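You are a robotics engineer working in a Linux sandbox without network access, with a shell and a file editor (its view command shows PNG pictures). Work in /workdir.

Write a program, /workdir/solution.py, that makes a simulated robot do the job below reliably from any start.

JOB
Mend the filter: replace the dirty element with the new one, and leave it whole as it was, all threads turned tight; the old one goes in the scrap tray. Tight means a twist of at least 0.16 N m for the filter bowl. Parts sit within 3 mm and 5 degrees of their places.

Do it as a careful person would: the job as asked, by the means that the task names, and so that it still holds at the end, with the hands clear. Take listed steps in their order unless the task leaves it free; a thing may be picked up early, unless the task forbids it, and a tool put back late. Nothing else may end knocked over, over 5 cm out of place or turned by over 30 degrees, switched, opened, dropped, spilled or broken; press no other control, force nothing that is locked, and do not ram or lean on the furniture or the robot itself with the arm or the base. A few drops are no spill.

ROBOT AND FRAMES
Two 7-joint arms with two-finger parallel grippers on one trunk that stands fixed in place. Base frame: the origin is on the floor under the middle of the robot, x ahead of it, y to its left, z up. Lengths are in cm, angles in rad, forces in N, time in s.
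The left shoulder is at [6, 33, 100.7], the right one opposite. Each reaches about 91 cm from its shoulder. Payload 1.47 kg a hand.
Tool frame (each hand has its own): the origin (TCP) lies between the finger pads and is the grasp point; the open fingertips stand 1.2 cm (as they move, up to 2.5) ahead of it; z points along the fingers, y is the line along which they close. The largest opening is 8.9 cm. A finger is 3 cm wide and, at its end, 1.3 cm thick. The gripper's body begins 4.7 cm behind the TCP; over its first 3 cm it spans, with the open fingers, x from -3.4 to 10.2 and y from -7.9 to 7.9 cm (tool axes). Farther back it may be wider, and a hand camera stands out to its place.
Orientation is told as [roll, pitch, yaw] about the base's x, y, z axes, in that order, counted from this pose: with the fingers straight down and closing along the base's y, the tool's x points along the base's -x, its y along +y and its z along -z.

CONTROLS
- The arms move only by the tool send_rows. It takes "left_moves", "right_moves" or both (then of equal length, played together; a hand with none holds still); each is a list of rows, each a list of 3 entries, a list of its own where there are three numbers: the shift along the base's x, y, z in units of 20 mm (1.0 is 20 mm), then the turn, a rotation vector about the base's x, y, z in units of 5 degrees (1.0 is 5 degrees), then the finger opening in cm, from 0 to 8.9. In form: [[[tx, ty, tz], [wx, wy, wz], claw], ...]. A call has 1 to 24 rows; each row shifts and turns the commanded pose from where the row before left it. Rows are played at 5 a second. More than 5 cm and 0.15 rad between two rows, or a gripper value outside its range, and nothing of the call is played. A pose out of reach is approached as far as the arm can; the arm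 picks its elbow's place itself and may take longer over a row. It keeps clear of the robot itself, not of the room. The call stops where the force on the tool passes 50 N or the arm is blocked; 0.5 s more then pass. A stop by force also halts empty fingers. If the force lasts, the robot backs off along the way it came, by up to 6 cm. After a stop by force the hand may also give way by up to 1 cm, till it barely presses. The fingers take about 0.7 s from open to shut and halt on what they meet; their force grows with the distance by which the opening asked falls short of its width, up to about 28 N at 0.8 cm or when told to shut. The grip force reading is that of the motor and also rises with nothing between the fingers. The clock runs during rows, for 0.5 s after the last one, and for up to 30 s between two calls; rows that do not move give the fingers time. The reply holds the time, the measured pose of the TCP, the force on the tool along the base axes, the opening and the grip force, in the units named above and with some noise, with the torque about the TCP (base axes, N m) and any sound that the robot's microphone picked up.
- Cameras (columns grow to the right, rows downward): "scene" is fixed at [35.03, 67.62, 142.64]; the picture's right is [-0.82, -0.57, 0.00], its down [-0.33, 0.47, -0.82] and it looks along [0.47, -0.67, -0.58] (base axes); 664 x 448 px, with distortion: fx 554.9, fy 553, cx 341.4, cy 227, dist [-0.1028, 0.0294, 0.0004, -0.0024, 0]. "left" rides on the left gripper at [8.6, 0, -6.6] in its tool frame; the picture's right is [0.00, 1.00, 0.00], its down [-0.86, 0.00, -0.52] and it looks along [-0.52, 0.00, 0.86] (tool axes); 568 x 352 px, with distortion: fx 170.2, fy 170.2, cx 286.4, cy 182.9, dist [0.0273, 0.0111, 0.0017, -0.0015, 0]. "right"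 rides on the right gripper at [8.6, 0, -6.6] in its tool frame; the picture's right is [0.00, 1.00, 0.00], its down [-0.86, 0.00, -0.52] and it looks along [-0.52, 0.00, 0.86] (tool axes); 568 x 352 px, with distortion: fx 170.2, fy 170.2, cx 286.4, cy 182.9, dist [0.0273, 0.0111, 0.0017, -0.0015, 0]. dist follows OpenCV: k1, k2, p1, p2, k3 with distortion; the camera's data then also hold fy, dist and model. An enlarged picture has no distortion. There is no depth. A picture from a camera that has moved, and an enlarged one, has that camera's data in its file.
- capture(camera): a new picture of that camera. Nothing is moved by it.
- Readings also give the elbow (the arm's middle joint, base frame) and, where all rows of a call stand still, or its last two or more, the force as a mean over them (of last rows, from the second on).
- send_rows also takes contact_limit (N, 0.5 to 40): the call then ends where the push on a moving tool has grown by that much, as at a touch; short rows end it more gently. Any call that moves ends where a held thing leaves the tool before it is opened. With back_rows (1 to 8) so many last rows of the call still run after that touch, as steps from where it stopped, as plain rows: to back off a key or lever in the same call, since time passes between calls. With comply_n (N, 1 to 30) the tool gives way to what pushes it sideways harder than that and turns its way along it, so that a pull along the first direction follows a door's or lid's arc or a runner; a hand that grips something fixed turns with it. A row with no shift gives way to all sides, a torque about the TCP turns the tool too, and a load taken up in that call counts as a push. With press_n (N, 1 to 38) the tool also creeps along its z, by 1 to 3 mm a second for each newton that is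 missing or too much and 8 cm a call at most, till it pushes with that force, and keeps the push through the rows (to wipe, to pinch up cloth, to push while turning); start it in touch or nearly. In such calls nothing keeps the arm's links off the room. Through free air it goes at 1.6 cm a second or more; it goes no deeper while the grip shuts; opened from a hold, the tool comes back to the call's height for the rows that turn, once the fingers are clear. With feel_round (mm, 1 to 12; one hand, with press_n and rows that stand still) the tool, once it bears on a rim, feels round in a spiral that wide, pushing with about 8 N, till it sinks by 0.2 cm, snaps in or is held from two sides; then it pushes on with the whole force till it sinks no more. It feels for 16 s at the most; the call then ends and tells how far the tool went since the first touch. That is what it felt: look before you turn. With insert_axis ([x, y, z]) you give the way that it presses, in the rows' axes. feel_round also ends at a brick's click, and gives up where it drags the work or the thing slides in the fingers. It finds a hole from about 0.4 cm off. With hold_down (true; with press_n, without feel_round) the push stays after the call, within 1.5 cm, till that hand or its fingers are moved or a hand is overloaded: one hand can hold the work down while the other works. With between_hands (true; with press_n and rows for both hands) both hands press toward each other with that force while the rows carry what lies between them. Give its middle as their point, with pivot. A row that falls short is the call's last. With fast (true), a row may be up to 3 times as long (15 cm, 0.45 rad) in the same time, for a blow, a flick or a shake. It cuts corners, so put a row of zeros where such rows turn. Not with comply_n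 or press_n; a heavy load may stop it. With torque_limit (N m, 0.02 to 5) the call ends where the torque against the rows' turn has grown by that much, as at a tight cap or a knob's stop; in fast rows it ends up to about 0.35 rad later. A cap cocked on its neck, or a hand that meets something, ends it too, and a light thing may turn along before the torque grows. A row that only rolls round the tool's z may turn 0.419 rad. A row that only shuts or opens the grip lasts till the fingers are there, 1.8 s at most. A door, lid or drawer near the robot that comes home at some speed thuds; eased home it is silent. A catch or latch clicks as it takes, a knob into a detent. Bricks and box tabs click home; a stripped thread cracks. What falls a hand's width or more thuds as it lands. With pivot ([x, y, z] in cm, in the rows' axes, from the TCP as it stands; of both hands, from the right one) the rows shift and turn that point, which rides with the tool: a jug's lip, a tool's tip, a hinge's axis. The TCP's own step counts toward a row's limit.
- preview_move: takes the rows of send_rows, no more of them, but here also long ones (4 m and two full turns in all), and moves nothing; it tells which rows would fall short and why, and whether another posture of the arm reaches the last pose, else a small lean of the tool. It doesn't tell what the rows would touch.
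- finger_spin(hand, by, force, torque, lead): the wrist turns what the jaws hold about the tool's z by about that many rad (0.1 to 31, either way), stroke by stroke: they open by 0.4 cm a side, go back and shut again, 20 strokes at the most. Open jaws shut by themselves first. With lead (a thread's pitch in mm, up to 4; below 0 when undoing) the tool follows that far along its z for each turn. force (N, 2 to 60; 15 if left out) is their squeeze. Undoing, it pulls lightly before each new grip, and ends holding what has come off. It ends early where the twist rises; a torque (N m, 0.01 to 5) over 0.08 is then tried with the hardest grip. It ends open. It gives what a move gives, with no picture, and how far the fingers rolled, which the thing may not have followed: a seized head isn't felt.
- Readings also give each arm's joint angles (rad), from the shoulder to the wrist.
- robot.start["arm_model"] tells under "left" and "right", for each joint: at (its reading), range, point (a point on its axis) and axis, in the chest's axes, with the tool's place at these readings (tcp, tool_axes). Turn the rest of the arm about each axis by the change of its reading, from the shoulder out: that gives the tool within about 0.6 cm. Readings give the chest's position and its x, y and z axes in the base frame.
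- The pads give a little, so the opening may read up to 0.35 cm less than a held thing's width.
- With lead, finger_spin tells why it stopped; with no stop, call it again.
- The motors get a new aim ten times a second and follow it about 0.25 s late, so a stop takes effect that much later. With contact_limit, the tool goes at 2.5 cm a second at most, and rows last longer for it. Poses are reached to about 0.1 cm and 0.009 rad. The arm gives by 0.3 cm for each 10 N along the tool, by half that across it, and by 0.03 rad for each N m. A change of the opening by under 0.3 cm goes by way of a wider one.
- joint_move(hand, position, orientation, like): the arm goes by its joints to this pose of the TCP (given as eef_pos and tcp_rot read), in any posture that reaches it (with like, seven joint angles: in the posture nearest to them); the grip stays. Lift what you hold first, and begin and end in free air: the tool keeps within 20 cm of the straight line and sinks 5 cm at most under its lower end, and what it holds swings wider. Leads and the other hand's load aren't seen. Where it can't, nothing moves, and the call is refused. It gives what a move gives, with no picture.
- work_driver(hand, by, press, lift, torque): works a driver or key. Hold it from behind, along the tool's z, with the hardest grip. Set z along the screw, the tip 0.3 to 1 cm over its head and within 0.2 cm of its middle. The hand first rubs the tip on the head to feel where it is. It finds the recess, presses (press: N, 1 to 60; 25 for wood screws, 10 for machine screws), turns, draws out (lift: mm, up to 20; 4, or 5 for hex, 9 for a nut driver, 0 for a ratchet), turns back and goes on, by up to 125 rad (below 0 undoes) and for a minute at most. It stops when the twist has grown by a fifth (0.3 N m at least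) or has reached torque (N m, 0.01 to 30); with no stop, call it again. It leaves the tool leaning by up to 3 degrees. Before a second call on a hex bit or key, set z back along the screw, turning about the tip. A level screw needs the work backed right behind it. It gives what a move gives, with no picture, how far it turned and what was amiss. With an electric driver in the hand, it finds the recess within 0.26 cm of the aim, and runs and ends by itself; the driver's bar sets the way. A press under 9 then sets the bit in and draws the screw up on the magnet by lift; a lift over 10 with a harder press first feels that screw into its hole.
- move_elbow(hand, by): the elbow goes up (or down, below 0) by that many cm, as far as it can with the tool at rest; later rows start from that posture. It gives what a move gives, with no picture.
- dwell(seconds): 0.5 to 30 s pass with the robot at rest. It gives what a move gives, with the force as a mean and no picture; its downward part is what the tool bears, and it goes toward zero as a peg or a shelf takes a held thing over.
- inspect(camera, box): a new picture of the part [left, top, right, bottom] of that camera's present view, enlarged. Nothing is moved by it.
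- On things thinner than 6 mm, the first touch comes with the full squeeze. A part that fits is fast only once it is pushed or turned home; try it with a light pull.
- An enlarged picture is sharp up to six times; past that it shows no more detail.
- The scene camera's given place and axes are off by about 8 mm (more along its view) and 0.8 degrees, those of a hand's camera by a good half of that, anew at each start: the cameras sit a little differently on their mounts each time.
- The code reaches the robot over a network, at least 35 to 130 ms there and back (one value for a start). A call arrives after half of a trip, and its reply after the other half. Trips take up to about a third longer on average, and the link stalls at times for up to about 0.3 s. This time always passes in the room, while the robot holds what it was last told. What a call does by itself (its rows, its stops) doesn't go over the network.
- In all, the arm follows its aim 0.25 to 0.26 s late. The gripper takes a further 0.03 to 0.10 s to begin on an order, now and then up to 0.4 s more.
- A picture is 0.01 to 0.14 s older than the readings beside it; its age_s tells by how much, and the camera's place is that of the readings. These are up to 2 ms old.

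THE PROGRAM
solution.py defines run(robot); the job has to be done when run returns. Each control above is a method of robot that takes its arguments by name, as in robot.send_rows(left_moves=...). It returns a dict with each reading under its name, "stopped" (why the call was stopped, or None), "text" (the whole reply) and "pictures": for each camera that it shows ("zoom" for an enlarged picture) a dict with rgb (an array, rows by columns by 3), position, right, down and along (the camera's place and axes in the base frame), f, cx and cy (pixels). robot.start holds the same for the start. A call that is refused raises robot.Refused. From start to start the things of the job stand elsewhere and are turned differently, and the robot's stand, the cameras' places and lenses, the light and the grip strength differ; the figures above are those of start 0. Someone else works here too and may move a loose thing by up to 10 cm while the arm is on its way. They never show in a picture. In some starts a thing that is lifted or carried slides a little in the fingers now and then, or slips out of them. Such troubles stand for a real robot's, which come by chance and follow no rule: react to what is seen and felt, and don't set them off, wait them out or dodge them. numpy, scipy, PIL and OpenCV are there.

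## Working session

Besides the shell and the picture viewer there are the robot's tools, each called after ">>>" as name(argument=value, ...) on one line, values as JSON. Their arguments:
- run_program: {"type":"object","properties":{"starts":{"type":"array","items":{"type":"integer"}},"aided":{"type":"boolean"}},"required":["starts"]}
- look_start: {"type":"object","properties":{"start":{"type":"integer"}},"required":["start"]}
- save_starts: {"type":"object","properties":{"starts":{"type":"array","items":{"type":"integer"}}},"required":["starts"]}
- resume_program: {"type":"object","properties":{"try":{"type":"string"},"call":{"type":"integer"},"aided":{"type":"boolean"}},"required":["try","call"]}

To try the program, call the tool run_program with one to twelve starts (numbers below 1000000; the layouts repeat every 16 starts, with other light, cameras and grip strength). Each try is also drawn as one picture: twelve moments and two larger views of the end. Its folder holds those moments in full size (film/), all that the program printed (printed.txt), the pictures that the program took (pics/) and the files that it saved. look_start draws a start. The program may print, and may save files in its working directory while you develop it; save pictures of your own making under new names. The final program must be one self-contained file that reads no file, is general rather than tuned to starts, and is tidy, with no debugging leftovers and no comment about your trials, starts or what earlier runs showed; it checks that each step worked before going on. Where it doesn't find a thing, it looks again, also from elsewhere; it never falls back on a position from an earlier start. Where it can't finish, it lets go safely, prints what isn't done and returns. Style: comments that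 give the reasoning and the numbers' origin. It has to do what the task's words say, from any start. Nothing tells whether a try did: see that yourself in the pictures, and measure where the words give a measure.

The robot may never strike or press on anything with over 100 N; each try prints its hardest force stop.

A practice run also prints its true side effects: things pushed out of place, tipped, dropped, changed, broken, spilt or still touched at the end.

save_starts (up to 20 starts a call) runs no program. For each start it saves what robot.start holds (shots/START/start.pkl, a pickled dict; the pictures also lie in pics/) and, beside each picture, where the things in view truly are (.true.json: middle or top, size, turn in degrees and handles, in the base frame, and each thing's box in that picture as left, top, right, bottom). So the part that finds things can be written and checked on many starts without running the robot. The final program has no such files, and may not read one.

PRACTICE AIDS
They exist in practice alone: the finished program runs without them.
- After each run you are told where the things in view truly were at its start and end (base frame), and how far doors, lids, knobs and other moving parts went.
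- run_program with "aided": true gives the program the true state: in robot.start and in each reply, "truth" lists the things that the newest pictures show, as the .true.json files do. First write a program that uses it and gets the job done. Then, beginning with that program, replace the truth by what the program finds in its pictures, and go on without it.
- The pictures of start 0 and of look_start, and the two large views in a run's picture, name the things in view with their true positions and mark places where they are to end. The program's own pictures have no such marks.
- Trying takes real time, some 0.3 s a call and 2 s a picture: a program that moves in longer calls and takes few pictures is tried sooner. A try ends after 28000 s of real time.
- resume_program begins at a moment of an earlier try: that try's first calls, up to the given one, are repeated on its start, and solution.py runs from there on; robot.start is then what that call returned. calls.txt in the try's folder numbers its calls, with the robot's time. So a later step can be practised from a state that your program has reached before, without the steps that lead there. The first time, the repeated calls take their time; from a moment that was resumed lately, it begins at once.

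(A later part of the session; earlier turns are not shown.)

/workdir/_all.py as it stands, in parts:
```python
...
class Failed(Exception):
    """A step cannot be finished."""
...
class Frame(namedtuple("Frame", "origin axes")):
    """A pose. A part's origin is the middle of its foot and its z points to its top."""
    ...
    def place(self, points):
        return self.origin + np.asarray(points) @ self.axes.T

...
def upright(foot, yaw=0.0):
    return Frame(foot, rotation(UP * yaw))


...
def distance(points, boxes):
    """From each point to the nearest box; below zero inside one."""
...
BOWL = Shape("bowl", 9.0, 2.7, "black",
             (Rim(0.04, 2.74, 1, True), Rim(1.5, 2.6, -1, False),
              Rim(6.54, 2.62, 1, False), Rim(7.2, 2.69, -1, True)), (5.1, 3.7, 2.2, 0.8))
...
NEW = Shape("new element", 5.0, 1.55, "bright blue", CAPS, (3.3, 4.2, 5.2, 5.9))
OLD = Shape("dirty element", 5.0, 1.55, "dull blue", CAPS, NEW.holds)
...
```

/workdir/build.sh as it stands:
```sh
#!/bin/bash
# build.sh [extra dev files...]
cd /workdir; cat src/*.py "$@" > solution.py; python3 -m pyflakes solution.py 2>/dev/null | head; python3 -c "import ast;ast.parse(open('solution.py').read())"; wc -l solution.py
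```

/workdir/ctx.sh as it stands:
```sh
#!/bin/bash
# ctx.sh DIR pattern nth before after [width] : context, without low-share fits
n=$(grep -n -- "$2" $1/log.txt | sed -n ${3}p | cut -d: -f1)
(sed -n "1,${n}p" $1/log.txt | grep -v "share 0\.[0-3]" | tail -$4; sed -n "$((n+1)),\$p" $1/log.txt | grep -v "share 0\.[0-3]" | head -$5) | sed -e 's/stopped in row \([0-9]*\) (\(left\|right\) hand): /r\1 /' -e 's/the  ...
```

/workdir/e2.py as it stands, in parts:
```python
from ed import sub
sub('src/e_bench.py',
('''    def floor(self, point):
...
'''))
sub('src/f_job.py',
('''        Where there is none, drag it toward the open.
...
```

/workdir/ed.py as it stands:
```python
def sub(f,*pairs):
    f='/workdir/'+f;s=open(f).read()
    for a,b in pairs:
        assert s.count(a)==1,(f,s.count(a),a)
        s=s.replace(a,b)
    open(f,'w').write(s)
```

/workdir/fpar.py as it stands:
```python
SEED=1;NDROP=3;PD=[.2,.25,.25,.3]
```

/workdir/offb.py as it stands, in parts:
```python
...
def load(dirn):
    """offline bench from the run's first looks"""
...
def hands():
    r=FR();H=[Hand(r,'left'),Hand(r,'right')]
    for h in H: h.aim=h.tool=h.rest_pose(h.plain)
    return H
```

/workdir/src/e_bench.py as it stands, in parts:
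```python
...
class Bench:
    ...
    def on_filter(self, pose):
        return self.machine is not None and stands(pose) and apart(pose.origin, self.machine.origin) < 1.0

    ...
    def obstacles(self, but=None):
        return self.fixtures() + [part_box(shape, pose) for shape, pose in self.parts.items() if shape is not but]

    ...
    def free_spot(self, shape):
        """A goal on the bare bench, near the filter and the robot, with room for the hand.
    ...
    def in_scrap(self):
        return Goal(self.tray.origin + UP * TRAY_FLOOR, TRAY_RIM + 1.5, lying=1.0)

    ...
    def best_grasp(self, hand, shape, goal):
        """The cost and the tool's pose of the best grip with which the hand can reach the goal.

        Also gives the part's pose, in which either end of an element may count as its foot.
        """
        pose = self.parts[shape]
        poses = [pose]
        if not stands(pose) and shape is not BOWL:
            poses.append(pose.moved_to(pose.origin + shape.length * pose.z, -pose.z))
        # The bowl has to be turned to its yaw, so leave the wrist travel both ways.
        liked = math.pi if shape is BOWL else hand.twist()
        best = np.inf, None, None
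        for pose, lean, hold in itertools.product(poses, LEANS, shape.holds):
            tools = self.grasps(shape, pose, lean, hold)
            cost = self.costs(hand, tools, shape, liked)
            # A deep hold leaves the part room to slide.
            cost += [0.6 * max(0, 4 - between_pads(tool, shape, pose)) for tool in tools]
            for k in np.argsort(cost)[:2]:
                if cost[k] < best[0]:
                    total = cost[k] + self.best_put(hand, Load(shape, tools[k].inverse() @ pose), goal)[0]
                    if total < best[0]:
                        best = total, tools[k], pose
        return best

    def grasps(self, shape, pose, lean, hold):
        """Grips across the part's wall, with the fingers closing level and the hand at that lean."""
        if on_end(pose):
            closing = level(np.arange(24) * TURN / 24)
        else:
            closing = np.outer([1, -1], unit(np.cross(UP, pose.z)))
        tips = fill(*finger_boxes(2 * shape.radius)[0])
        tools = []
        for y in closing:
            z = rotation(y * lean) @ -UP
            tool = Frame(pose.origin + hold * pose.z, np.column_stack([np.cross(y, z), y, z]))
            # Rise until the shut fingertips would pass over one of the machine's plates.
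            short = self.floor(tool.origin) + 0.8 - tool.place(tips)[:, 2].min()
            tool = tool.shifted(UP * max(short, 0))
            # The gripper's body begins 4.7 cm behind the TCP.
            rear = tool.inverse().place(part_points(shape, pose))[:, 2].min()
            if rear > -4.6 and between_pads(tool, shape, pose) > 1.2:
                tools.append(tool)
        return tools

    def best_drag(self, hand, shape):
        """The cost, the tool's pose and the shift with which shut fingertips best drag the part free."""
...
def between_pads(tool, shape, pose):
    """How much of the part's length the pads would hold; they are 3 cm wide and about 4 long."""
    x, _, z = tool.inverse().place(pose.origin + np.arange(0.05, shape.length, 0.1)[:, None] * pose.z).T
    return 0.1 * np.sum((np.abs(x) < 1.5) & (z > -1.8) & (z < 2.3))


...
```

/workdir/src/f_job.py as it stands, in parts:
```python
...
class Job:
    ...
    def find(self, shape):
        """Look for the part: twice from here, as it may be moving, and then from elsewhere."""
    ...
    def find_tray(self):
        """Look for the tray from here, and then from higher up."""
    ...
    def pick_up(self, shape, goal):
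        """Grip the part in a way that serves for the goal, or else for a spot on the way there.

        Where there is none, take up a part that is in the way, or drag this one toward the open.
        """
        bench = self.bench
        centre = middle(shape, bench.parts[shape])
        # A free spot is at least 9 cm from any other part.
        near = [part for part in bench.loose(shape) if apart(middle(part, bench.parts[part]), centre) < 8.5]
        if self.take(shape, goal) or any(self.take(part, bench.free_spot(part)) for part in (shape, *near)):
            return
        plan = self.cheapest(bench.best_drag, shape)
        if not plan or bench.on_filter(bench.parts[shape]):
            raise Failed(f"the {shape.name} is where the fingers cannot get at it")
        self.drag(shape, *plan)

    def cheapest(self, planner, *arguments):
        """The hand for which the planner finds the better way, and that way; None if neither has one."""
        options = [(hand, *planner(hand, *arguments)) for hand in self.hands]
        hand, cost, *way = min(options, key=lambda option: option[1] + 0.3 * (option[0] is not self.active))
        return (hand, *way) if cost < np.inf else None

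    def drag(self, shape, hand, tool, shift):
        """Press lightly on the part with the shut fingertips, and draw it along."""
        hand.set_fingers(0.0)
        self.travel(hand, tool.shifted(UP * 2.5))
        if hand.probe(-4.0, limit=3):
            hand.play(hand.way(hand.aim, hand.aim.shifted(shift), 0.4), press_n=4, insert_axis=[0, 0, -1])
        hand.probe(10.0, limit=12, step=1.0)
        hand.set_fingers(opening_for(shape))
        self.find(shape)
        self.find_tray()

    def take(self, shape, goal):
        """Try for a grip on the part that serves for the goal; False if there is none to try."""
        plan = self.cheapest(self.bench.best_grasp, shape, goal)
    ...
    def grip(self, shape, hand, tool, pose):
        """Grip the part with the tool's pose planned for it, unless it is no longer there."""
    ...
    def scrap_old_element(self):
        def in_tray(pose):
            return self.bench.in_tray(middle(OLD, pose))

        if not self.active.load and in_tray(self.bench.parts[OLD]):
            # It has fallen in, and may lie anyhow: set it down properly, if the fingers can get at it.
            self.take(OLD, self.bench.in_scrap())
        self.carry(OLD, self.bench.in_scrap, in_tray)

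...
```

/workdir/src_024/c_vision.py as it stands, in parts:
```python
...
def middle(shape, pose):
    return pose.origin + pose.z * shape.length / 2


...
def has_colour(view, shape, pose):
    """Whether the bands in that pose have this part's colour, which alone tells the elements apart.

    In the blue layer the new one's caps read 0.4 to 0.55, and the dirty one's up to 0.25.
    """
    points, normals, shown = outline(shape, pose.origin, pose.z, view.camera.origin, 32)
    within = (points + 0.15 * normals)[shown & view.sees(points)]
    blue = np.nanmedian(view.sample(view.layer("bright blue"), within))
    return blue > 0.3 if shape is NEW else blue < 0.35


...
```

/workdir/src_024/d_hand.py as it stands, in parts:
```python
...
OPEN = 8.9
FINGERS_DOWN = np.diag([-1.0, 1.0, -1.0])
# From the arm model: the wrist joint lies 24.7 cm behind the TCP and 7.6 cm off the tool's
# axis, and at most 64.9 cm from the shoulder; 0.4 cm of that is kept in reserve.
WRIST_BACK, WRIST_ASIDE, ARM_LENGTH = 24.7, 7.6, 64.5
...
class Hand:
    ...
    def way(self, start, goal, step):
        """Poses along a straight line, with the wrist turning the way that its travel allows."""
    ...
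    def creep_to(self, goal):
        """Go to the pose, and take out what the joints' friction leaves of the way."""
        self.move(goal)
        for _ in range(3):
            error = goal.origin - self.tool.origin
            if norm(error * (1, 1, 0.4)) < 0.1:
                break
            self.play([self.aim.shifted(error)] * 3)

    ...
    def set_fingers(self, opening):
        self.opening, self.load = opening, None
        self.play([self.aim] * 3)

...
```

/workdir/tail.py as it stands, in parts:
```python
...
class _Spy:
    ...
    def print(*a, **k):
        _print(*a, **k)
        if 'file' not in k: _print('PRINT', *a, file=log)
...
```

```bash
cd /workdir && cat > e3.py <<'EOF'
from ed import sub
sub('src/c_vision.py',
('''    In the blue layer the new one's caps read 0.4 to 0.55, and the dirty one's up to 0.25.
''','''    In the blue layer the new one's caps read 0.4 to 0.55, the dirty one's and the bowl's bands
    -0.1 to 0.25, and the red tray, on whose rims an outline may happen to fit, under -0.4.
'''),
("return blue > 0.3 if shape is NEW else blue < 0.35","return blue > 0.3 if shape is NEW else -0.2 < blue < 0.35"))
sub('src/d_hand.py',
('''FINGERS_DOWN = np.diag([-1.0, 1.0, -1.0])
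''','''FINGERS_DOWN = np.diag([-1.0, 1.0, -1.0])
CAMERA = np.array([8.6, 0.0, -6.6])     # in the tool frame
'''))
sub('src/e_bench.py',
('''            # A deep hold leaves the part room to slide.
            cost += [0.6 * max(0, 4 - between_pads(tool, shape, pose)) for tool in tools]
''','''            # A deep hold leaves the part room to slide, and the camera has to see it before the grip.
            cost += [0.6 * max(0, 4 - between_pads(tool, shape, pose)) + 2 * self.hides(shape, tool.place(CAMERA))
                     for tool in tools]
'''),
('''    def grasps(self, shape, pose, lean, hold):
''','''    def hides(self, shape, eye):
        """Whether anything stands between the eye and the part."""
        sight = np.linspace(eye, middle(shape, self.parts[shape]), 12)[:-2]
        return distance(sight, self.obstacles(shape)).min() < 0.5

    def grasps(self, shape, pose, lean, hold):
'''))
sub('src/f_job.py',
('''        if self.take(shape, goal) or any(self.take(part, bench.free_spot(part)) for part in (shape, *near)):
            return
        plan = self.cheapest(bench.best_drag, shape)
        if not plan or bench.on_filter(bench.parts[shape]):
            raise Failed(f"the {shape.name} is where the fingers cannot get at it")
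        self.drag(shape, *plan)
''','''        if not (self.take(shape, goal) or any(self.take(part, bench.free_spot(part)) for part in (shape, *near))
                or self.drag(shape)):
            raise Failed(f"the {shape.name} is where the fingers cannot get at it")
'''),
('''    def drag(self, shape, hand, tool, shift):
        """Press lightly on the part with the shut fingertips, and draw it along."""
        hand.set_fingers(0.0)
''','''    def drag(self, shape):
        """Press lightly on the part with the shut fingertips and draw it along; False if there is no way."""
        plan = self.cheapest(self.bench.best_drag, shape)
        if not plan or self.bench.on_filter(self.bench.parts[shape]):
            return False
        hand, tool, shift = plan
        hand.set_fingers(0.0)
'''),
('''        self.find(shape)
        self.find_tray()

    def take(''','''        self.find(shape)
        self.find_tray()
        return True

    def take('''),
('''            self.take(OLD, self.bench.in_scrap())
''','''            for _ in range(3):
                if self.take(OLD, self.bench.in_scrap()) or not self.drag(OLD):
                    break
'''))
EOF
python3 e3.py && ./build.sh fpar.py fault.py tail.py && cat > t21.py <<'EOF'
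from offb import *
D,b=load('runs/026_start35');H=hands()
b.parts[OLD]=Frame(*D[38]['pose']);b.parts[BOWL]=Frame(*D[41]['pose'])
for h in H:
    t=time.time();c,tool,_=b.best_grasp(h,OLD,b.in_scrap());print(h.side,c,tool and (tool.origin,tool.z,tool.place(CAMERA),b.hides(OLD,tool.place(CAMERA))),time.time()-t)
D,b=load('runs/026_start34')
i=[i for i,d in enumerate(D) if d['who']=='spot' and d['shape']=='dirty element' and d['share']>.55 and d['pose'][0][1]<-5]
for k in i: print(k,D[k]['share'],D[k]['truth'])
b.parts[OLD]=Frame(*D[i[-1]]['pose']);b.parts[BOWL]=upright(np.array([67.8,17.2,74]))
for h in H:
    t=time.time();print(b.best_grasp(h,OLD,b.in_scrap())[0],b.best_drag(h,OLD),time.time()-t)
EOF
python3 t21.py
```

```text
1636 solution.py
left inf None 4.15536093711853
right 3.582153572060632 (array([65.62, -4.47, 79.8 ]), array([ 0.,  0., -1.]), array([73.92, -6.7 , 86.4 ]), np.False_) 3.630190372467041
37 0.9305555555555556 {'name': 'dirty element', 'centre': [60.0, -14.6, 76.0], 'size': [3.1, 3.1, 5.0], 'yaw': 119.0, 'tilt': 90, 'foot_top_z': [73.8, 78.1]}
inf (np.float64(5.282935201480679), Frame(origin=array([ 60.47, -13.44,  79.71]), axes=array([[-0.81, -0.53,  0.22],
       [-0.57,  0.8 , -0.19],
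       [-0.08, -0.29, -0.96]])), array([-4.16, -2.4 ,  0.  ])) 1.9691827297210693
inf (np.float64(4.3209625482630685), Frame(origin=array([ 61.03, -13.92,  79.82]), axes=array([[ 0.83,  0.56,  0.  ],
       [ 0.56, -0.83,  0.  ],
       [ 0.  ,  0.  , -1.  ]])), array([-4.16, -2.4 ,  0.  ])) 1.9116675853729248
```

```bash
cd /workdir && echo 'SEED=2;NDROP=2;PD=[0,.5,.5,0]' > fpar.py; ./build.sh fpar.py fault.py tail.py
```

```text
1636 solution.py
```

>>> run_program(starts=[35,34,32,33,38,39,40,41,42,43,44,45], aided=true)

```text
start 35: the program ran to its end; ended at 632 s after 414 calls; force stops 0; side effects: none; picture: runs/027_start35/film.png
truly, at the start (base frame, cm): element middle [74.7, 17.4, 76.5], turned -155.0 degrees; filter bowl middle [68.5, 9.0, 83.0], turned -90.0 degrees; dirty element middle [68.5, 9.0, 82.0], turned -90.0 degrees; filter scrap top [67.0, -20.7, 74.4], turned -95.0 degrees; scrap tray middle [67.0, -20.7, 75.7], turned -95.0 degrees
truly, at the end (base frame, cm): element middle [68.5, 9.0, 82.0], turned 35.0 degrees; filter bowl middle [68.5, 9.0, 83.0], turned -94.0 degrees; dirty element middle [66.5, -20.7, 76.9], turned -118.0 degrees; filter scrap top [67.0, -20.7, 74.4], turned -95.0 degrees; scrap tray middle [67.0, -20.7, 75.7], turned -95.0 degrees
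done: find the parts
done: take the bowl off
the dirty element has left the fingers
done: put the dirty element in the scrap tray
the new element has left the fingers
the new element has left the fingers
done: fit the new element
the bowl was turned down with 0.34 N m
done: screw the bowl on tight

start 34: the program ran to its end; ended at 516 s after 342 calls; force stops 0; side effects: none; picture: runs/027_start34/film.png
truly, at the start (base frame, cm): element middle [55.7, 18.1, 76.5], turned 82.0 degrees; filter bowl middle [68.5, 4.0, 83.0], turned -90.0 degrees; dirty element middle [68.5, 4.0, 82.0], turned -90.0 degrees; filter scrap top [60.8, -19.1, 74.4], turned -61.0 degrees; scrap tray middle [60.8, -19.1, 75.7], turned -61.0 degrees
truly, at the end (base frame, cm): element middle [68.6, 4.0, 82.0], turned 63.0 degrees; filter bowl middle [68.5, 4.0, 83.0], turned -97.0 degrees; dirty element middle [60.9, -18.7, 76.0], turned 120.0 degrees; filter scrap top [60.8, -19.1, 74.4], turned -61.0 degrees; scrap tray middle [60.8, -19.1, 75.7], turned -61.0 degrees
done: find the parts
done: take the bowl off
the dirty element has left the fingers
done: put the dirty element in the scrap tray
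the new element has left the fingers
done: fit the new element
the bowl was turned down with 0.47 N m
done: screw the bowl on tight

start 32: the program ran to its end; ended at 493 s after 328 calls; force stops 0; side effects: none; picture: runs/027_start32/film.png
truly, at the start (base frame, cm): element middle [72.9, 20.5, 76.5], turned 51.0 degrees; filter bowl middle [68.5, 4.0, 83.0], turned -90.0 degrees; dirty element middle [68.5, 4.0, 82.0], turned -90.0 degrees; filter scrap top [62.3, -18.3, 74.4], turned -122.0 degrees; scrap tray middle [62.3, -18.3, 75.7], turned -122.0 degrees
truly, at the end (base frame, cm): element middle [68.5, 4.0, 82.0], turned 3.0 degrees; filter bowl middle [68.5, 4.0, 83.0], turned -91.0 degrees; dirty element middle [62.5, -18.3, 76.9], turned -160.0 degrees; filter scrap top [62.3, -18.3, 74.4], turned -122.0 degrees; scrap tray middle [62.3, -18.3, 75.7], turned -122.0 degrees
done: find the parts
done: take the bowl off
the dirty element has left the fingers
done: put the dirty element in the scrap tray
the new element has left the fingers
done: fit the new element
the bowl was turned down with 0.25 N m
done: screw the bowl on tight

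start 33: the program ran to its end; ended at 485 s after 317 calls; force stops 0; side effects: none; picture: runs/027_start33/film.png
truly, at the start (base frame, cm): element middle [69.8, 25.3, 76.5], turned -150.0 degrees; filter bowl middle [68.5, 14.0, 83.0], turned -90.0 degrees; dirty element middle [68.5, 14.0, 82.0], turned -90.0 degrees; filter scrap top [61.0, -12.1, 74.4], turned -73.0 degrees; scrap tray middle [61.0, -12.1, 75.7], turned -73.0 degrees
truly, at the end (base frame, cm): element middle [68.5, 14.1, 82.0], turned -154.0 degrees; filter bowl middle [68.5, 14.0, 83.0], turned -91.0 degrees; dirty element middle [61.3, -12.0, 76.9], turned -109.0 degrees; filter scrap top [61.1, -12.1, 74.4], turned -73.0 degrees; scrap tray middle [61.1, -12.1, 75.7], turned -73.0 degrees
done: find the parts
done: take the bowl off
the dirty element has left the fingers
done: put the dirty element in the scrap tray
the new element has left the fingers
done: fit the new element
the bowl was turned down with 0.27 N m
done: screw the bowl on tight

start 38: the program ran to its end; ended at 479 s after 309 calls; force stops 0; side effects: none; picture: runs/027_start38/film.png
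truly, at the start (base frame, cm): element middle [70.6, 14.0, 76.5], turned 18.0 degrees; filter bowl middle [68.5, 4.0, 83.0], turned -90.0 degrees; dirty element middle [68.5, 4.0, 82.0], turned -90.0 degrees; filter scrap top [61.9, -14.6, 74.4], turned -113.0 degrees; scrap tray middle [61.9, -14.6, 75.7], turned -113.0 degrees
truly, at the end (base frame, cm): element middle [68.5, 4.0, 82.0], turned 11.0 degrees; filter bowl middle [68.5, 4.0, 83.0], turned -86.0 degrees; dirty element middle [62.1, -14.6, 76.9], turned 151.0 degrees; filter scrap top [61.9, -14.6, 74.4], turned -113.0 degrees; scrap tray middle [61.9, -14.6, 75.7], turned -113.0 degrees
done: find the parts
done: take the bowl off
the dirty element has left the fingers
done: put the dirty element in the scrap tray
the left hand did not get where it was sent
done: fit the new element
the bowl was turned down with 0.26 N m
done: screw the bowl on tight

start 39: the program ran to its end; ended at 551 s after 357 calls; force stops 0; side effects: none; picture: runs/027_start39/film.png
truly, at the start (base frame, cm): element middle [65.1, 32.1, 76.5], turned 103.0 degrees; filter bowl middle [68.5, 4.0, 83.0], turned -90.0 degrees; dirty element middle [68.5, 4.0, 82.0], turned -90.0 degrees; filter scrap top [72.0, -24.4, 74.4], turned -64.0 degrees; scrap tray middle [72.0, -24.4, 75.7], turned -64.0 degrees
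truly, at the end (base frame, cm): element middle [68.5, 4.0, 82.0], turned 78.0 degrees; filter bowl middle [68.5, 4.0, 83.0], turned -82.0 degrees; dirty element middle [71.8, -24.5, 76.9], turned -109.0 degrees; filter scrap top [72.0, -24.4, 74.4], turned -64.0 degrees; scrap tray middle [72.0, -24.4, 75.7], turned -64.0 degrees
done: find the parts
done: take the bowl off
the dirty element has left the fingers
done: put the dirty element in the scrap tray
the new element has left the fingers
done: fit the new element
the bowl was turned down with 0.27 N m
done: screw the bowl on tight

start 40: the program ran to its end; ended at 534 s after 341 calls; force stops 0; side effects: filter old was dropped, not set down; picture: runs/027_start40/film.png
truly, at the start (base frame, cm): element middle [59.4, 19.7, 76.5], turned -43.0 degrees; filter bowl middle [68.5, 9.0, 83.0], turned -90.0 degrees; dirty element middle [68.5, 9.0, 82.0], turned -90.0 degrees; filter scrap top [67.2, -14.3, 74.4], turned -60.0 degrees; scrap tray middle [67.2, -14.3, 75.7], turned -60.0 degrees
truly, at the end (base frame, cm): element middle [68.4, 9.0, 82.0], turned -46.0 degrees; filter bowl middle [68.5, 9.0, 83.0], turned -89.0 degrees; dirty element middle [67.2, -14.1, 75.9], turned 120.0 degrees; filter scrap top [67.3, -14.3, 74.4], turned -60.0 degrees; scrap tray middle [67.3, -14.3, 75.7], turned -60.0 degrees
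done: find the parts
done: take the bowl off
the right hand did not get where it was sent
the dirty element has left the fingers
done: put the dirty element in the scrap tray
the left hand did not get where it was sent
done: fit the new element
the bowl was turned down with 0.26 N m
done: screw the bowl on tight

start 41: the program ran to its end; ended at 520 s after 338 calls; force stops 0; side effects: none; picture: runs/027_start41/film.png
truly, at the start (base frame, cm): element middle [77.0, 27.3, 76.5], turned -43.0 degrees; filter bowl middle [68.5, 4.0, 83.0], turned -90.0 degrees; dirty element middle [68.5, 4.0, 82.0], turned -90.0 degrees; filter scrap top [61.8, -16.1, 74.4], turned -93.0 degrees; plastic cup middle [35.0, 78.0, 90.8], turned -81.0 degrees; plastic cup middle [22.0, 78.0, 90.8], turned -90.0 degrees; cup stack middle [35.0, 78.0, 87.7], turned -81.0 degrees; cup stack middle [22.0, 78.0, 87.7], turned -90.0 degrees; plastic cup middle [35.0, 91.0, 90.8], turned -63.0 degrees; plastic cup middle [22.0, 91.0, 90.8], turned -72.0 degrees; cup stack middle [35.0, 91.0, 87.7], turned -63.0 degrees; cup stack middle [22.0, 91.0, 87.7], turned -72.0 degrees; duct tape middle [55.0, 85.0, 82.4], turned 0.0 degrees
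truly, at the end (base frame, cm): element middle [68.5, 4.0, 82.0], turned -57.0 degrees; filter bowl middle [68.5, 4.0, 83.0], turned -90.0 degrees; dirty element middle [61.9, -16.1, 75.9], turned 90.0 degrees; filter scrap top [61.8, -16.1, 74.4], turned -93.0 degrees; scrap tray middle [61.8, -16.1, 75.7], turned -93.0 degrees
done: find the parts
done: take the bowl off
the dirty element has left the fingers
done: put the dirty element in the scrap tray
done: fit the new element
the bowl was turned down with 0.27 N m
done: screw the bowl on tight

start 42: the program ran to its end; ended at 452 s after 296 calls; force stops 0; side effects: none; picture: runs/027_start42/film.png
truly, at the start (base frame, cm): element middle [76.3, 25.6, 76.5], turned 71.0 degrees; filter bowl middle [68.5, 14.0, 83.0], turned -90.0 degrees; dirty element middle [68.5, 14.0, 82.0], turned -90.0 degrees; filter scrap top [67.9, -13.8, 74.4], turned -107.0 degrees; scrap tray middle [67.9, -13.8, 75.7], turned -107.0 degrees
truly, at the end (base frame, cm): element middle [68.5, 13.9, 82.0], turned 82.0 degrees; filter bowl middle [68.5, 14.0, 83.0], turned -87.0 degrees; dirty element middle [67.9, -13.8, 76.9], turned -161.0 degrees; filter scrap top [68.0, -13.8, 74.4], turned -107.0 degrees; scrap tray middle [68.0, -13.8, 75.7], turned -107.0 degrees
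done: find the parts
done: take the bowl off
the dirty element has left the fingers
done: put the dirty element in the scrap tray
done: fit the new element
the bowl was turned down with 0.27 N m
done: screw the bowl on tight

start 43: the program ran to its end; ended at 528 s after 349 calls; force stops 0; side effects: none; picture: runs/027_start43/film.png
truly, at the start (base frame, cm): element middle [62.3, 10.6, 76.5], turned -168.0 degrees; filter bowl middle [68.5, -1.0, 83.0], turned -90.0 degrees; dirty element middle [68.5, -1.0, 82.0], turned -90.0 degrees; filter scrap top [70.3, -23.0, 74.4], turned -79.0 degrees
truly, at the end (base frame, cm): element middle [68.5, -1.1, 82.0], turned -173.0 degrees; filter bowl middle [68.5, -1.0, 83.0], turned -88.0 degrees; dirty element middle [70.5, -23.2, 75.9], turned -60.0 degrees; filter scrap top [70.3, -23.0, 74.4], turned -79.0 degrees; scrap tray middle [70.3, -23.0, 75.7], turned -79.0 degrees
done: find the parts
done: take the bowl off
the dirty element has left the fingers
done: put the dirty element in the scrap tray
the new element has left the fingers
done: fit the new element
the bowl was turned down with 0.26 N m
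done: screw the bowl on tight

start 44: the program ran to its end; ended at 479 s after 314 calls; force stops 0; side effects: none; picture: runs/027_start44/film.png
truly, at the start (base frame, cm): element middle [59.3, 27.4, 76.5], turned 110.0 degrees; filter bowl middle [68.5, 14.0, 83.0], turned -90.0 degrees; dirty element middle [68.5, 14.0, 82.0], turned -90.0 degrees; filter scrap top [70.4, -9.6, 74.4], turned -77.0 degrees
truly, at the end (base frame, cm): element middle [68.4, 14.0, 82.0], turned 99.0 degrees; filter bowl middle [68.5, 14.0, 83.0], turned -92.0 degrees; dirty element middle [70.4, -9.5, 76.9], turned -150.0 degrees; filter scrap top [70.5, -9.6, 74.4], turned -77.0 degrees
done: find the parts
done: take the bowl off
the dirty element has left the fingers
done: put the dirty element in the scrap tray
the new element has left the fingers
done: fit the new element
the bowl was turned down with 0.27 N m
done: screw the bowl on tight

start 45: the program ran to its end; ended at 513 s after 314 calls; force stops 0; side effects: none; picture: runs/027_start45/film.png
truly, at the start (base frame, cm): element middle [56.5, 19.2, 76.5], turned -44.0 degrees; filter bowl middle [68.5, 9.0, 83.0], turned -90.0 degrees; dirty element middle [68.5, 9.0, 82.0], turned -90.0 degrees; filter scrap top [69.1, -21.9, 74.4], turned -89.0 degrees
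truly, at the end (base frame, cm): element middle [68.6, 9.0, 82.0], turned -52.0 degrees; filter bowl middle [68.5, 9.0, 83.0], turned -89.0 degrees; dirty element middle [69.9, -17.7, 76.9], turned -120.0 degrees; filter scrap top [69.1, -21.9, 74.4], turned -89.0 degrees; scrap tray middle [69.1, -21.9, 75.7], turned -89.0 degrees
done: find the parts
done: take the bowl off
the dirty element has left the fingers
done: put the dirty element in the scrap tray
the new element has left the fingers
done: fit the new element
the bowl was turned down with 0.28 N m
done: screw the bowl on tight
```

```bash
cd /workdir; python3 sumr.py 'runs/027*' | cut -c1-190; ./ctx.sh runs/027_start40 "DROP scrap" 1 3 50 190
```

```text
027_start32 spots 34 miss 2 lowest hit 0.54 top miss 0.35 load [0.87, 0.91, 0.95, 0.79] slid [[0.0, -0.0, 1.1]] q0 1.1 q6 2.76 F 5 Tz 0.31 ['117:>> heard: thud', 'the dirty element has left 
027_start33 spots 33 miss 2 lowest hit 0.62 top miss 0.19 load [0.82, 0.93, 0.87, 0.79] slid [] q0 1.1 q6 2.81 F 5 Tz 0.26 ['116:>> heard: thud', 'the dirty element has left the fingers', '1
027_start34 spots 40 miss 8 lowest hit 0.65 top miss 0.43 load [0.77, 0.85, 0.9, 0.91, 0.68] slid [[0.0, -0.0, 0.3], [-0.2, 0.0, 0.3]] q0 1.1 q6 2.86 F 10 Tz 0.47 ['the dirty element has lef
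027_start35 spots 47 miss 8 lowest hit 0.65 top miss 0.24 load [0.83, 0.72, 0.96, 0.9, 0.79] slid [[0.5, 0.0, 0.2], [-0.2, 0.1, 0.8]] q0 1.1 q6 2.77 F 6 Tz 0.51 ['the dirty element has left 
027_start38 spots 31 miss 1 lowest hit 0.65 top miss 0.16 load [0.84, 0.95, 0.97, 0.75, 0.78] slid [] q0 1.1 q6 2.77 F 7 Tz 0.27 ['114:>> heard: thud', 'the dirty element has left the finger
027_start39 spots 31 miss 0 lowest hit 0.65 top miss 0.00 load [0.84, 0.96, 0.82, 0.92, 0.85, 0.77] slid [] q0 1.2 q6 2.79 F 5 Tz 0.26 ['the dirty element has left the fingers', 'the new ele
027_start40 spots 33 miss 4 lowest hit 0.60 top miss 0.32 load [0.69, 0.93, 0.9, 0.76, 0.84, 0.67] slid [[0.0, -0.1, 2.4]] q0 1.2 q6 2.78 F 6 Tz 0.31 ['the right hand did not get where it wa
027_start41 spots 40 miss 10 lowest hit 0.65 top miss 0.36 load [0.76, 0.8, 0.93, 0.11, 0.84, 0.7] slid [[-0.0, 0.0, 2.8], [-0.0, 0.0, 2.8]] q0 1.1 q6 2.84 F 6 Tz 0.29 ['the dirty element ha
027_start42 spots 27 miss 0 lowest hit 0.62 top miss 0.00 load [0.85, 0.99, 0.96, 0.09, 0.91, 0.76] slid [[0.0, 0.0, 2.8], [0.0, 0.0, 2.8]] q0 1.1 q6 2.75 F 5 Tz 0.23 ['115:>> heard: thud', 
027_start43 spots 36 miss 5 lowest hit 0.58 top miss 0.26 load [0.81, 0.89, 1.0, 0.85, 0.67] slid [] q0 0.9 q6 2.77 F 9 Tz 0.28 ['the dirty element has left the fingers', 'the new element ha
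027_start44 spots 33 miss 1 lowest hit 0.62 top miss 0.15 load [0.61, 0.97, 1.0, 0.78] slid [[-0.0, 0.0, 0.8]] q0 1.1 q6 2.82 F 5 Tz 0.30 ['115:>> heard: thud', 'the dirty element has left t
027_start45 spots 31 miss 2 lowest hit 0.62 top miss 0.06 load [0.67, 0.91, 0.88, 0.65] slid [[-0.2, 0.0, 0.2]] q0 1.1 q6 2.76 F 4 Tz 0.28 ['the dirty element has left the fingers', '170:>> 
      INHAND true [-0.36,-0.0,1.83] was [-0.39,-0.0,1.61] tool tilt 16.2
125 202.9 r carry/put/move 1 [67.15,-14.35,83.64] [0.005,0.281,-2.628] F [0.8,0.3,-0.9] w 3.0 q [0.279,0.106,0.546,-0.312]  
DROP scrap_old_element row 2 of 8 ['probe','play']
126 205.5 r carry/put/probe 7 [67.19,-14.38,81.71] [0.005,0.281,-2.628] F [-0.4,-1.2,-0.2] w 3.0 q [0.297,0.133,0.506,-0.333]  
PRINT the right hand did not get where it was sent
127 209.3 r persist/recover/probe 8 [67.12,-14.32,89.84] [0.005,0.282,-2.626] F [0.4,0.0,-0.7] w 3.0 q [0.302,0.108,0.686,-0.305]  
128 211.5 r park/travel/move 7 [67.08,-14.29,105.47] [0.004,0.281,-2.628] F [0.3,0.1,-0.2] w 3.0 q [0.295,0.079,1.093,-0.264]  
129 215.0 r park/travel/move 14 [42.02,-32.85,105.48] [-0.004,0.0,-2.923] F [-0.3,-0.9,-1.4] w 3.0 q [0.141,-0.042,1.363,-0.173]  
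130 218.6 r recover/park/unfold 0 [41.95,-32.97,105.65] [0.0,0.0,-0.398] F [1.4,-0.3,0.0] w 3.0 q [0.199,-0.066,1.368,-2.679]  
131 223.4 r hover/travel/move 19 [67.2,-14.39,105.5] [0.002,0.288,-2.36] F [0.4,0.3,0.0] w 0.02 q [0.271,0.173,1.136,-0.59] STOP r19 the held thing left the tool;  >> heard: thud
PRINT the dirty element has left the fingers
132 224.8 r persist/recover/set_fingers 3 [67.21,-14.44,105.42] [0.0,0.288,-2.36] F [-0.4,0.2,0.4] w 0.98 q [0.271,0.173,1.134,-0.592]  
133 228.6 r persist/recover/probe 8 [67.23,-14.43,113.47] [0.002,0.288,-2.36] F [0.1,1.0,0.9] w 0.98 q [0.258,0.161,1.393,-0.553]  
134 230.4 r persist/recover/set_fingers 3 [67.27,-14.41,113.43] [0.002,0.288,-2.36] F [0.3,-0.6,0.2] w 8.89 q [0.258,0.161,1.391,-0.553]  
   FIT 37 spot dirty element right share 0.96 [59.2,19.66,76.57] tilt 0.3 err [-8.0,29.66,0.67] (90,-119.0) 
   FIT 41 spot dirty element right share 0.83 [67.0,-10.22,75.54] tilt 90.5 err [-0.2,-0.22,-0.36] (90,-119.0) 
145 239.0 r park/travel/move 8 [42.14,-33.08,113.37] [-0.001,0.003,-2.653] F [-1.2,-0.7,-0.3] w 8.89 q [0.14,-0.037,1.58,-0.452]  
146 240.0 r park/travel/move 2 [42.23,-33.09,105.48] [-0.003,0.004,-2.661] F [-0.7,0.4,0.1] w 8.89 q [0.133,-0.04,1.36,-0.443]  
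147 243.2 r travel/park/unfold 0 [42.02,-32.94,105.74] [0.002,0.004,-0.4] F [-0.9,0.5,-0.8] w 8.89 q [0.194,-0.061,1.374,-2.681]  
148 245.7 l recover/travel/move 9 [57.64,4.62,105.66] [0.005,-0.001,-0.098] F [0.6,0.2,0.1] w 7.16 q [0.45,-0.035,1.491,-2.717]  
149 246.8 l recover/travel/move 3 [57.37,4.7,94.22] [0.004,-0.001,-0.096] F [0.3,-0.3,-0.1] w 7.16 q [0.431,-0.044,1.161,-2.707]  
   FIT 44 spot bowl left share 0.89 [57.64,4.82,78.52] tilt 0.0 err [0.04,0.02,0.02] (0,-45.0) 
153 250.6 l recover/travel/move 4 [59.19,19.78,94.02] [0.004,0.002,0.157] F [0.1,-0.1,0.1] w 7.16 q [0.244,-0.002,1.103,-2.738]  
   FIT 46 spot new element left share 0.96 [59.43,19.83,76.52] tilt 0.0 err [0.03,0.13,0.02] (0,-43.0) 
157 255.2 r scrap_old_element/drag/set_fingers 3 [41.97,-33.01,105.65] [0.002,0.003,-0.403] F [0.1,0.5,-0.4] w 0.0 q [0.194,-0.061,1.372,-2.679]  
158 257.2 l park/travel/move 3 [59.62,20.08,105.51] [0.004,0.002,0.157] F [0.3,-0.4,-0.2] w 7.16 q [0.229,-0.005,1.424,-2.744]  
159 260.4 l park/travel/move 12 [42.0,33.1,105.6] [0.003,0.005,1.203] F [1.3,-0.8,-0.2] w 7.16 q [0.141,-0.044,1.372,-1.899]  
160 262.0 l travel/park/unfold 0 [41.99,33.02,105.61] [0.0,0.0,0.401] F [0.1,-0.1,-0.3] w 7.16 q [0.183,-0.061,1.368,-2.683]  
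161 266.8 r drag/travel/move 20 [67.67,-9.14,105.69] [-0.004,0.044,-2.768] F [-0.9,0.5,-0.1] w 0.0 q [0.387,0.042,1.672,-0.017]  
162 268.6 r drag/travel/move 6 [67.72,-9.12,82.05] [0.0,0.002,-2.775] F [-0.3,-1.0,-0.7] w 0.0 q [0.396,0.033,1.052,-0.016]  
163 270.5 r scrap_old_element/drag/probe 8 [67.63,-9.15,79.87] [0.002,0.002,-2.775] F [0.3,-0.1,0.3] w 0.0 q [0.396,0.033,1.007,-0.014] STOP r6 touch
164 273.7 r persist/scrap_old_element/drag 13 [65.33,-13.19,79.81] [0.0,0.005,-2.775] F [0.2,-0.4,2.7] w 0.0 q [0.356,0.037,0.901,-0.066]  
165 278.2 r scrap_old_element/drag/probe 10 [65.31,-13.21,89.55] [-0.002,-0.001,-2.773] F [0.7,0.1,0.1] w 0.0 q [0.353,0.026,1.126,-0.061]  
166 279.8 r scrap_old_element/drag/set_fingers 3 [65.33,-13.19,89.65] [-0.002,-0.001,-2.773] F [0.4,0.4,0.1] w 4.89 q [0.353,0.026,1.127,-0.061]  
   FIT 48 spot dirty element right share 0.85 [65.99,-12.07,75.84] tilt 90.6 err [-0.11,-0.07,-0.06] (90,-119.0) 
172 284.7 r take/grip/set_fingers 3 [65.33,-13.19,89.64] [-0.002,-0.001,-2.773] F [-0.8,0.6,-1.1] w 4.89 q [0.353,0.026,1.127,-0.061]  
173 288.8 r grip/travel/move 17 [66.56,-12.66,89.54] [-0.002,-0.003,-0.496] F [-0.6,0.0,-0.6] w 4.89 q [0.072,-0.25,1.173,-2.185]  
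174 289.9 r grip/travel/move 3 [66.73,-12.26,81.02] [0.0,-0.005,-0.499] F [0.4,0.2,1.3] w 4.89 q [0.082,-0.29,0.995,-2.152]  
   FIT 51 spot dirty element right share 1.00 [66.28,-12.14,75.87] tilt 90.0 err [0.18,-0.14,-0.03] (90,-119.0) 
178 292.2 r grip/travel/move 1 [66.59,-12.35,82.34] [-0.002,-0.004,-0.499] F [-0.1,0.8,-0.1] w 4.89 q [0.077,-0.283,1.019,-2.155]  
179 293.0 r grip/travel/move 1 [66.93,-12.51,82.38] [0.0,0.009,-0.499] F [0.3,-0.5,-0.6] w 4.89 q [0.073,-0.276,1.04,-2.169]  
180 293.8 r grip/travel/move 1 [67.08,-12.47,80.88] [0.0,0.009,-0.499] F [-1.0,0.4,0.0] w 4.89 q [0.077,-0.284,1.014,-2.166]  
181 295.8 r take/grip/probe 7 [67.09,-12.65,77.38] [0.0,0.009,-0.499] F [0.5,0.0,0.6] w 4.89 q [0.08,-0.3,0.949,-2.157]  
   FIT 53 spot dirty element right share 0.98 [66.24,-12.14,75.94] tilt 90.0 err [0.14,-0.14,0.04] (90,-119.0) 
185 298.9 r grip/grip/set_fingers 3 [67.08,-12.66,77.35] [0.0,0.009,-0.499] F [0.1,0.7,-1.2] w 2.98 q [0.08,-0.302,0.948,-2.159]  
186 300.3 r take/grip/probe 4 [66.88,-12.68,79.29] [0.0,0.009,-0.499] F [0.0,0.4,0.1] w 2.98 q [0.073,-0.293,0.979,-2.161]  
187 302.3 r hover/travel/move 2 [66.68,-12.62,83.5] [0.0,0.009,-0.499] F [-0.2,-0.1,0.3] w 2.98 q [0.065,-0.274,1.056,-2.169]  
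188 306.2 r hover/travel/move 16 [66.74,-14.93,84.27] [-0.002,0.007,-2.616] F [-0.3,0.0,0.2] w 2.98 q [0.328,0.042,1.012,-0.26]  
189 307.7 r hover/travel/move 1 [66.88,-14.87,82.78] [0.0,0.007,-2.614] F [1.1,0.2,0.0] w 2.98 q [0.326,0.042,0.983,-0.262]  
192 309.8 r hover/travel/move 1 [66.32,-15.01,82.75] [0.0,0.007,-2.625] F [0.1,-0.3,-0.2] w 2.98 q [0.33,0.042,0.969,-0.253]  
193 310.5 r hover/travel/move 1 [66.27,-14.89,82.29] [-0.002,0.005,-2.623] F [0.5,-0.4,0.3] w 2.98 q [0.33,0.042,0.962,-0.251]  
   FIT 56 check_load dirty element right share 0.90 [67.23,-14.5,80.92] tilt 89.6 err [-0.07,-0.2,0.02] (90,120.0) 
      INHAND true [1.16,-0.02,1.44] was [0.98,0.0,1.42] tool tilt 0.4
```

```bash
cd /workdir && for d in runs/027_start34 runs/027_start35 runs/026_start25 runs/027_start32; do echo == $d; grep -B2 TWIST $d/log.txt | grep "TWIST\|roll" | sed -e "s/{'name.*'yaw'/yaw/" -e 's/stopped in row//' | cut -c1-200; done
```

```text
== runs/027_start34
304 473.2 l screw_on/wind/roll 12 [68.51, 3.95, 83.59] [-0.004, 0.005, 2.051] F [6.6, -4.5, 0.2] Tz 0.0 w 5.24 q [0.623, 0.304, 1.197, -0.787]  
   TWIST -0.005 yaw: -57.0, 'tilt': 0, 'foot_top_z': [78.5, 87.5]}
309 478.3 l screw_on/wind/roll 1 [68.5, 3.94, 83.58] [-0.003, 0.005, 1.805] F [5.3, -4.6, -0.3] Tz 0.02 w 5.24 q [0.597, 0.264, 1.19, -1.018]  
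   TWIST 0.048 yaw: -71.0, 'tilt': 0, 'foot_top_z': [78.5, 87.5]}
314 483.4 l screw_on/wind/roll 1 [68.48, 3.94, 83.57] [-0.003, 0.005, 1.557] F [5.8, -3.9, -0.6] Tz 0.26 w 5.24 q [0.571, 0.222, 1.185, -1.246]  
   TWIST 0.225 yaw: -85.0, 'tilt': 0, 'foot_top_z': [78.5, 87.5]}
319 488.6 l screw_on/wind/roll 1 [68.48, 3.94, 83.57] [-0.004, 0.005, 1.508] F [1.9, -2.0, -0.4] Tz 0.25 w 5.24 q [0.565, 0.213, 1.187, -1.292]  
   TWIST 0.210 yaw: -88.0, 'tilt': 0, 'foot_top_z': [78.5, 87.5]}
324 493.7 l screw_on/wind/roll 1 [68.47, 3.94, 83.57] [-0.004, 0.005, 1.445] F [8.2, -5.5, 0.0] Tz 0.26 w 5.24 q [0.559, 0.202, 1.185, -1.351]  
   TWIST 0.152 yaw: -91.0, 'tilt': 0, 'foot_top_z': [78.5, 87.5]}
329 498.8 l screw_on/wind/roll 1 [68.5, 4.02, 83.58] [-0.003, 0.009, 1.312] F [3.0, -0.7, -0.1] Tz 0.47 w 5.17 q [0.541, 0.183, 1.183, -1.477]  
   TWIST 0.467 yaw: -97.0, 'tilt': 0, 'foot_top_z': [78.5, 87.5]}
== runs/027_start35
382 598.1 l screw_on/wind/roll 12 [68.5, 8.98, 83.72] [0.007, -0.002, 2.124] F [-0.4, -0.1, 1.1] Tz -0.03 w 5.18 q [0.237, -0.166, 1.133, -0.571]  
   TWIST -0.018 yaw: -54.0, 'tilt': 0, 'foot_top_z': [78.5, 87.5]}
387 603.0 l screw_on/wind/roll 1 [68.5, 8.98, 83.71] [0.005, -0.002, 1.872] F [-0.5, -0.2, 1.8] Tz -0.02 w 5.18 q [0.211, -0.204, 1.136, -0.803]  
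   TWIST -0.030 yaw: -68.0, 'tilt': 0, 'foot_top_z': [78.5, 87.5]}
392 608.0 l screw_on/wind/roll 1 [68.49, 8.98, 83.7] [0.005, -0.002, 1.632] F [0.6, -0.5, 1.0] Tz 0.19 w 5.18 q [0.187, -0.243, 1.14, -1.026]  
   TWIST 0.115 yaw: -82.0, 'tilt': 0, 'foot_top_z': [78.5, 87.5]}
397 612.9 l screw_on/wind/roll 1 [68.49, 8.98, 83.69] [0.004, -0.002, 1.44] F [-0.8, 0.4, -0.4] Tz 0.28 w 5.18 q [0.168, -0.271, 1.143, -1.204]  
   TWIST 0.168 yaw: -93.0, 'tilt': 0, 'foot_top_z': [78.5, 87.5]}
402 617.8 l screw_on/wind/roll 1 [68.49, 8.97, 83.7] [0.002, -0.005, 1.323] F [-0.8, -0.8, -0.3] Tz 0.51 w 5.13 q [0.157, -0.291, 1.143, -1.309]  
   TWIST 0.340 yaw: -94.0, 'tilt': 0, 'foot_top_z': [78.5, 87.5]}
== runs/026_start25
301 453.2 l screw_on/wind/roll 12 [68.51, 3.99, 83.55] [0.003, -0.002, 2.053] F [-0.4, -0.8, -0.3] Tz -0.01 w 5.15 q [0.593, 0.262, 1.208, -0.768]  
   TWIST -0.018 yaw: -54.0, 'tilt': 0, 'foot_top_z': [78.5, 87.5]}
306 458.1 l screw_on/wind/roll 1 [68.51, 3.99, 83.54] [0.003, -0.002, 1.807] F [-0.6, -0.4, -0.1] Tz 0.04 w 5.15 q [0.592, 0.26, 1.208, -1.012]  
   TWIST -0.020 yaw: -69.0, 'tilt': 0, 'foot_top_z': [78.5, 87.5]}
311 463.1 l screw_on/wind/roll 1 [68.51, 3.99, 83.54] [0.004, -0.002, 1.559] F [-3.2, 0.3, 0.9] Tz 0.2 w 5.15 q [0.567, 0.216, 1.204, -1.243]  
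   TWIST 0.140 yaw: -83.0, 'tilt': 0, 'foot_top_z': [78.5, 87.5]}
316 468.0 l screw_on/wind/roll 1 [68.51, 3.99, 83.54] [0.003, -0.002, 1.405] F [0.2, -1.0, -0.5] Tz 0.22 w 5.15 q [0.552, 0.19, 1.203, -1.382]  
   TWIST 0.148 yaw: -91.0, 'tilt': 0, 'foot_top_z': [78.5, 87.5]}
321 472.9 l screw_on/wind/roll 1 [68.47, 3.92, 83.54] [0.004, -0.004, 1.267] F [-4.1, -0.5, 0.6] Tz 0.66 w 5.11 q [0.539, 0.164, 1.201, -1.51]  
   TWIST 0.590 yaw: -96.0, 'tilt': 0, 'foot_top_z': [78.5, 87.5]}
== runs/027_start32
296 458.0 l screw_on/wind/roll 12 [68.5, 4.01, 83.5] [0.0, -0.005, 2.049] F [-2.7, 3.7, 0.2] Tz 0.02 w 5.17 q [0.401, -0.058, 1.194, -0.634]  
   TWIST 0.010 yaw: -55.0, 'tilt': 0, 'foot_top_z': [78.5, 87.5]}
301 463.0 l screw_on/wind/roll 1 [68.5, 4.01, 83.49] [0.0, -0.005, 1.799] F [-0.6, 2.7, 0.4] Tz -0.01 w 5.17 q [0.379, -0.096, 1.192, -0.864]  
   TWIST 0.010 yaw: -70.0, 'tilt': 0, 'foot_top_z': [78.5, 87.5]}
306 467.9 l screw_on/wind/roll 1 [68.51, 4.01, 83.48] [0.0, -0.005, 1.555] F [0.9, 4.1, -0.3] Tz 0.17 w 5.17 q [0.356, -0.134, 1.192, -1.093]  
   TWIST 0.190 yaw: -84.0, 'tilt': 0, 'foot_top_z': [78.5, 87.5]}
311 472.9 l screw_on/wind/roll 1 [68.51, 4.01, 83.49] [-0.002, -0.005, 1.468] F [0.8, 1.9, 0.0] Tz 0.23 w 5.17 q [0.347, -0.148, 1.189, -1.175]  
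   TWIST 0.232 yaw: -89.0, 'tilt': 0, 'foot_top_z': [78.5, 87.5]}
316 477.9 l screw_on/wind/roll 1 [68.51, 4.01, 83.49] [-0.002, -0.005, 1.427] F [0.8, 1.6, -0.4] Tz 0.31 w 5.17 q [0.344, -0.154, 1.189, -1.211]  
   TWIST 0.253 yaw: -91.0, 'tilt': 0, 'foot_top_z': [78.5, 87.5]}
```

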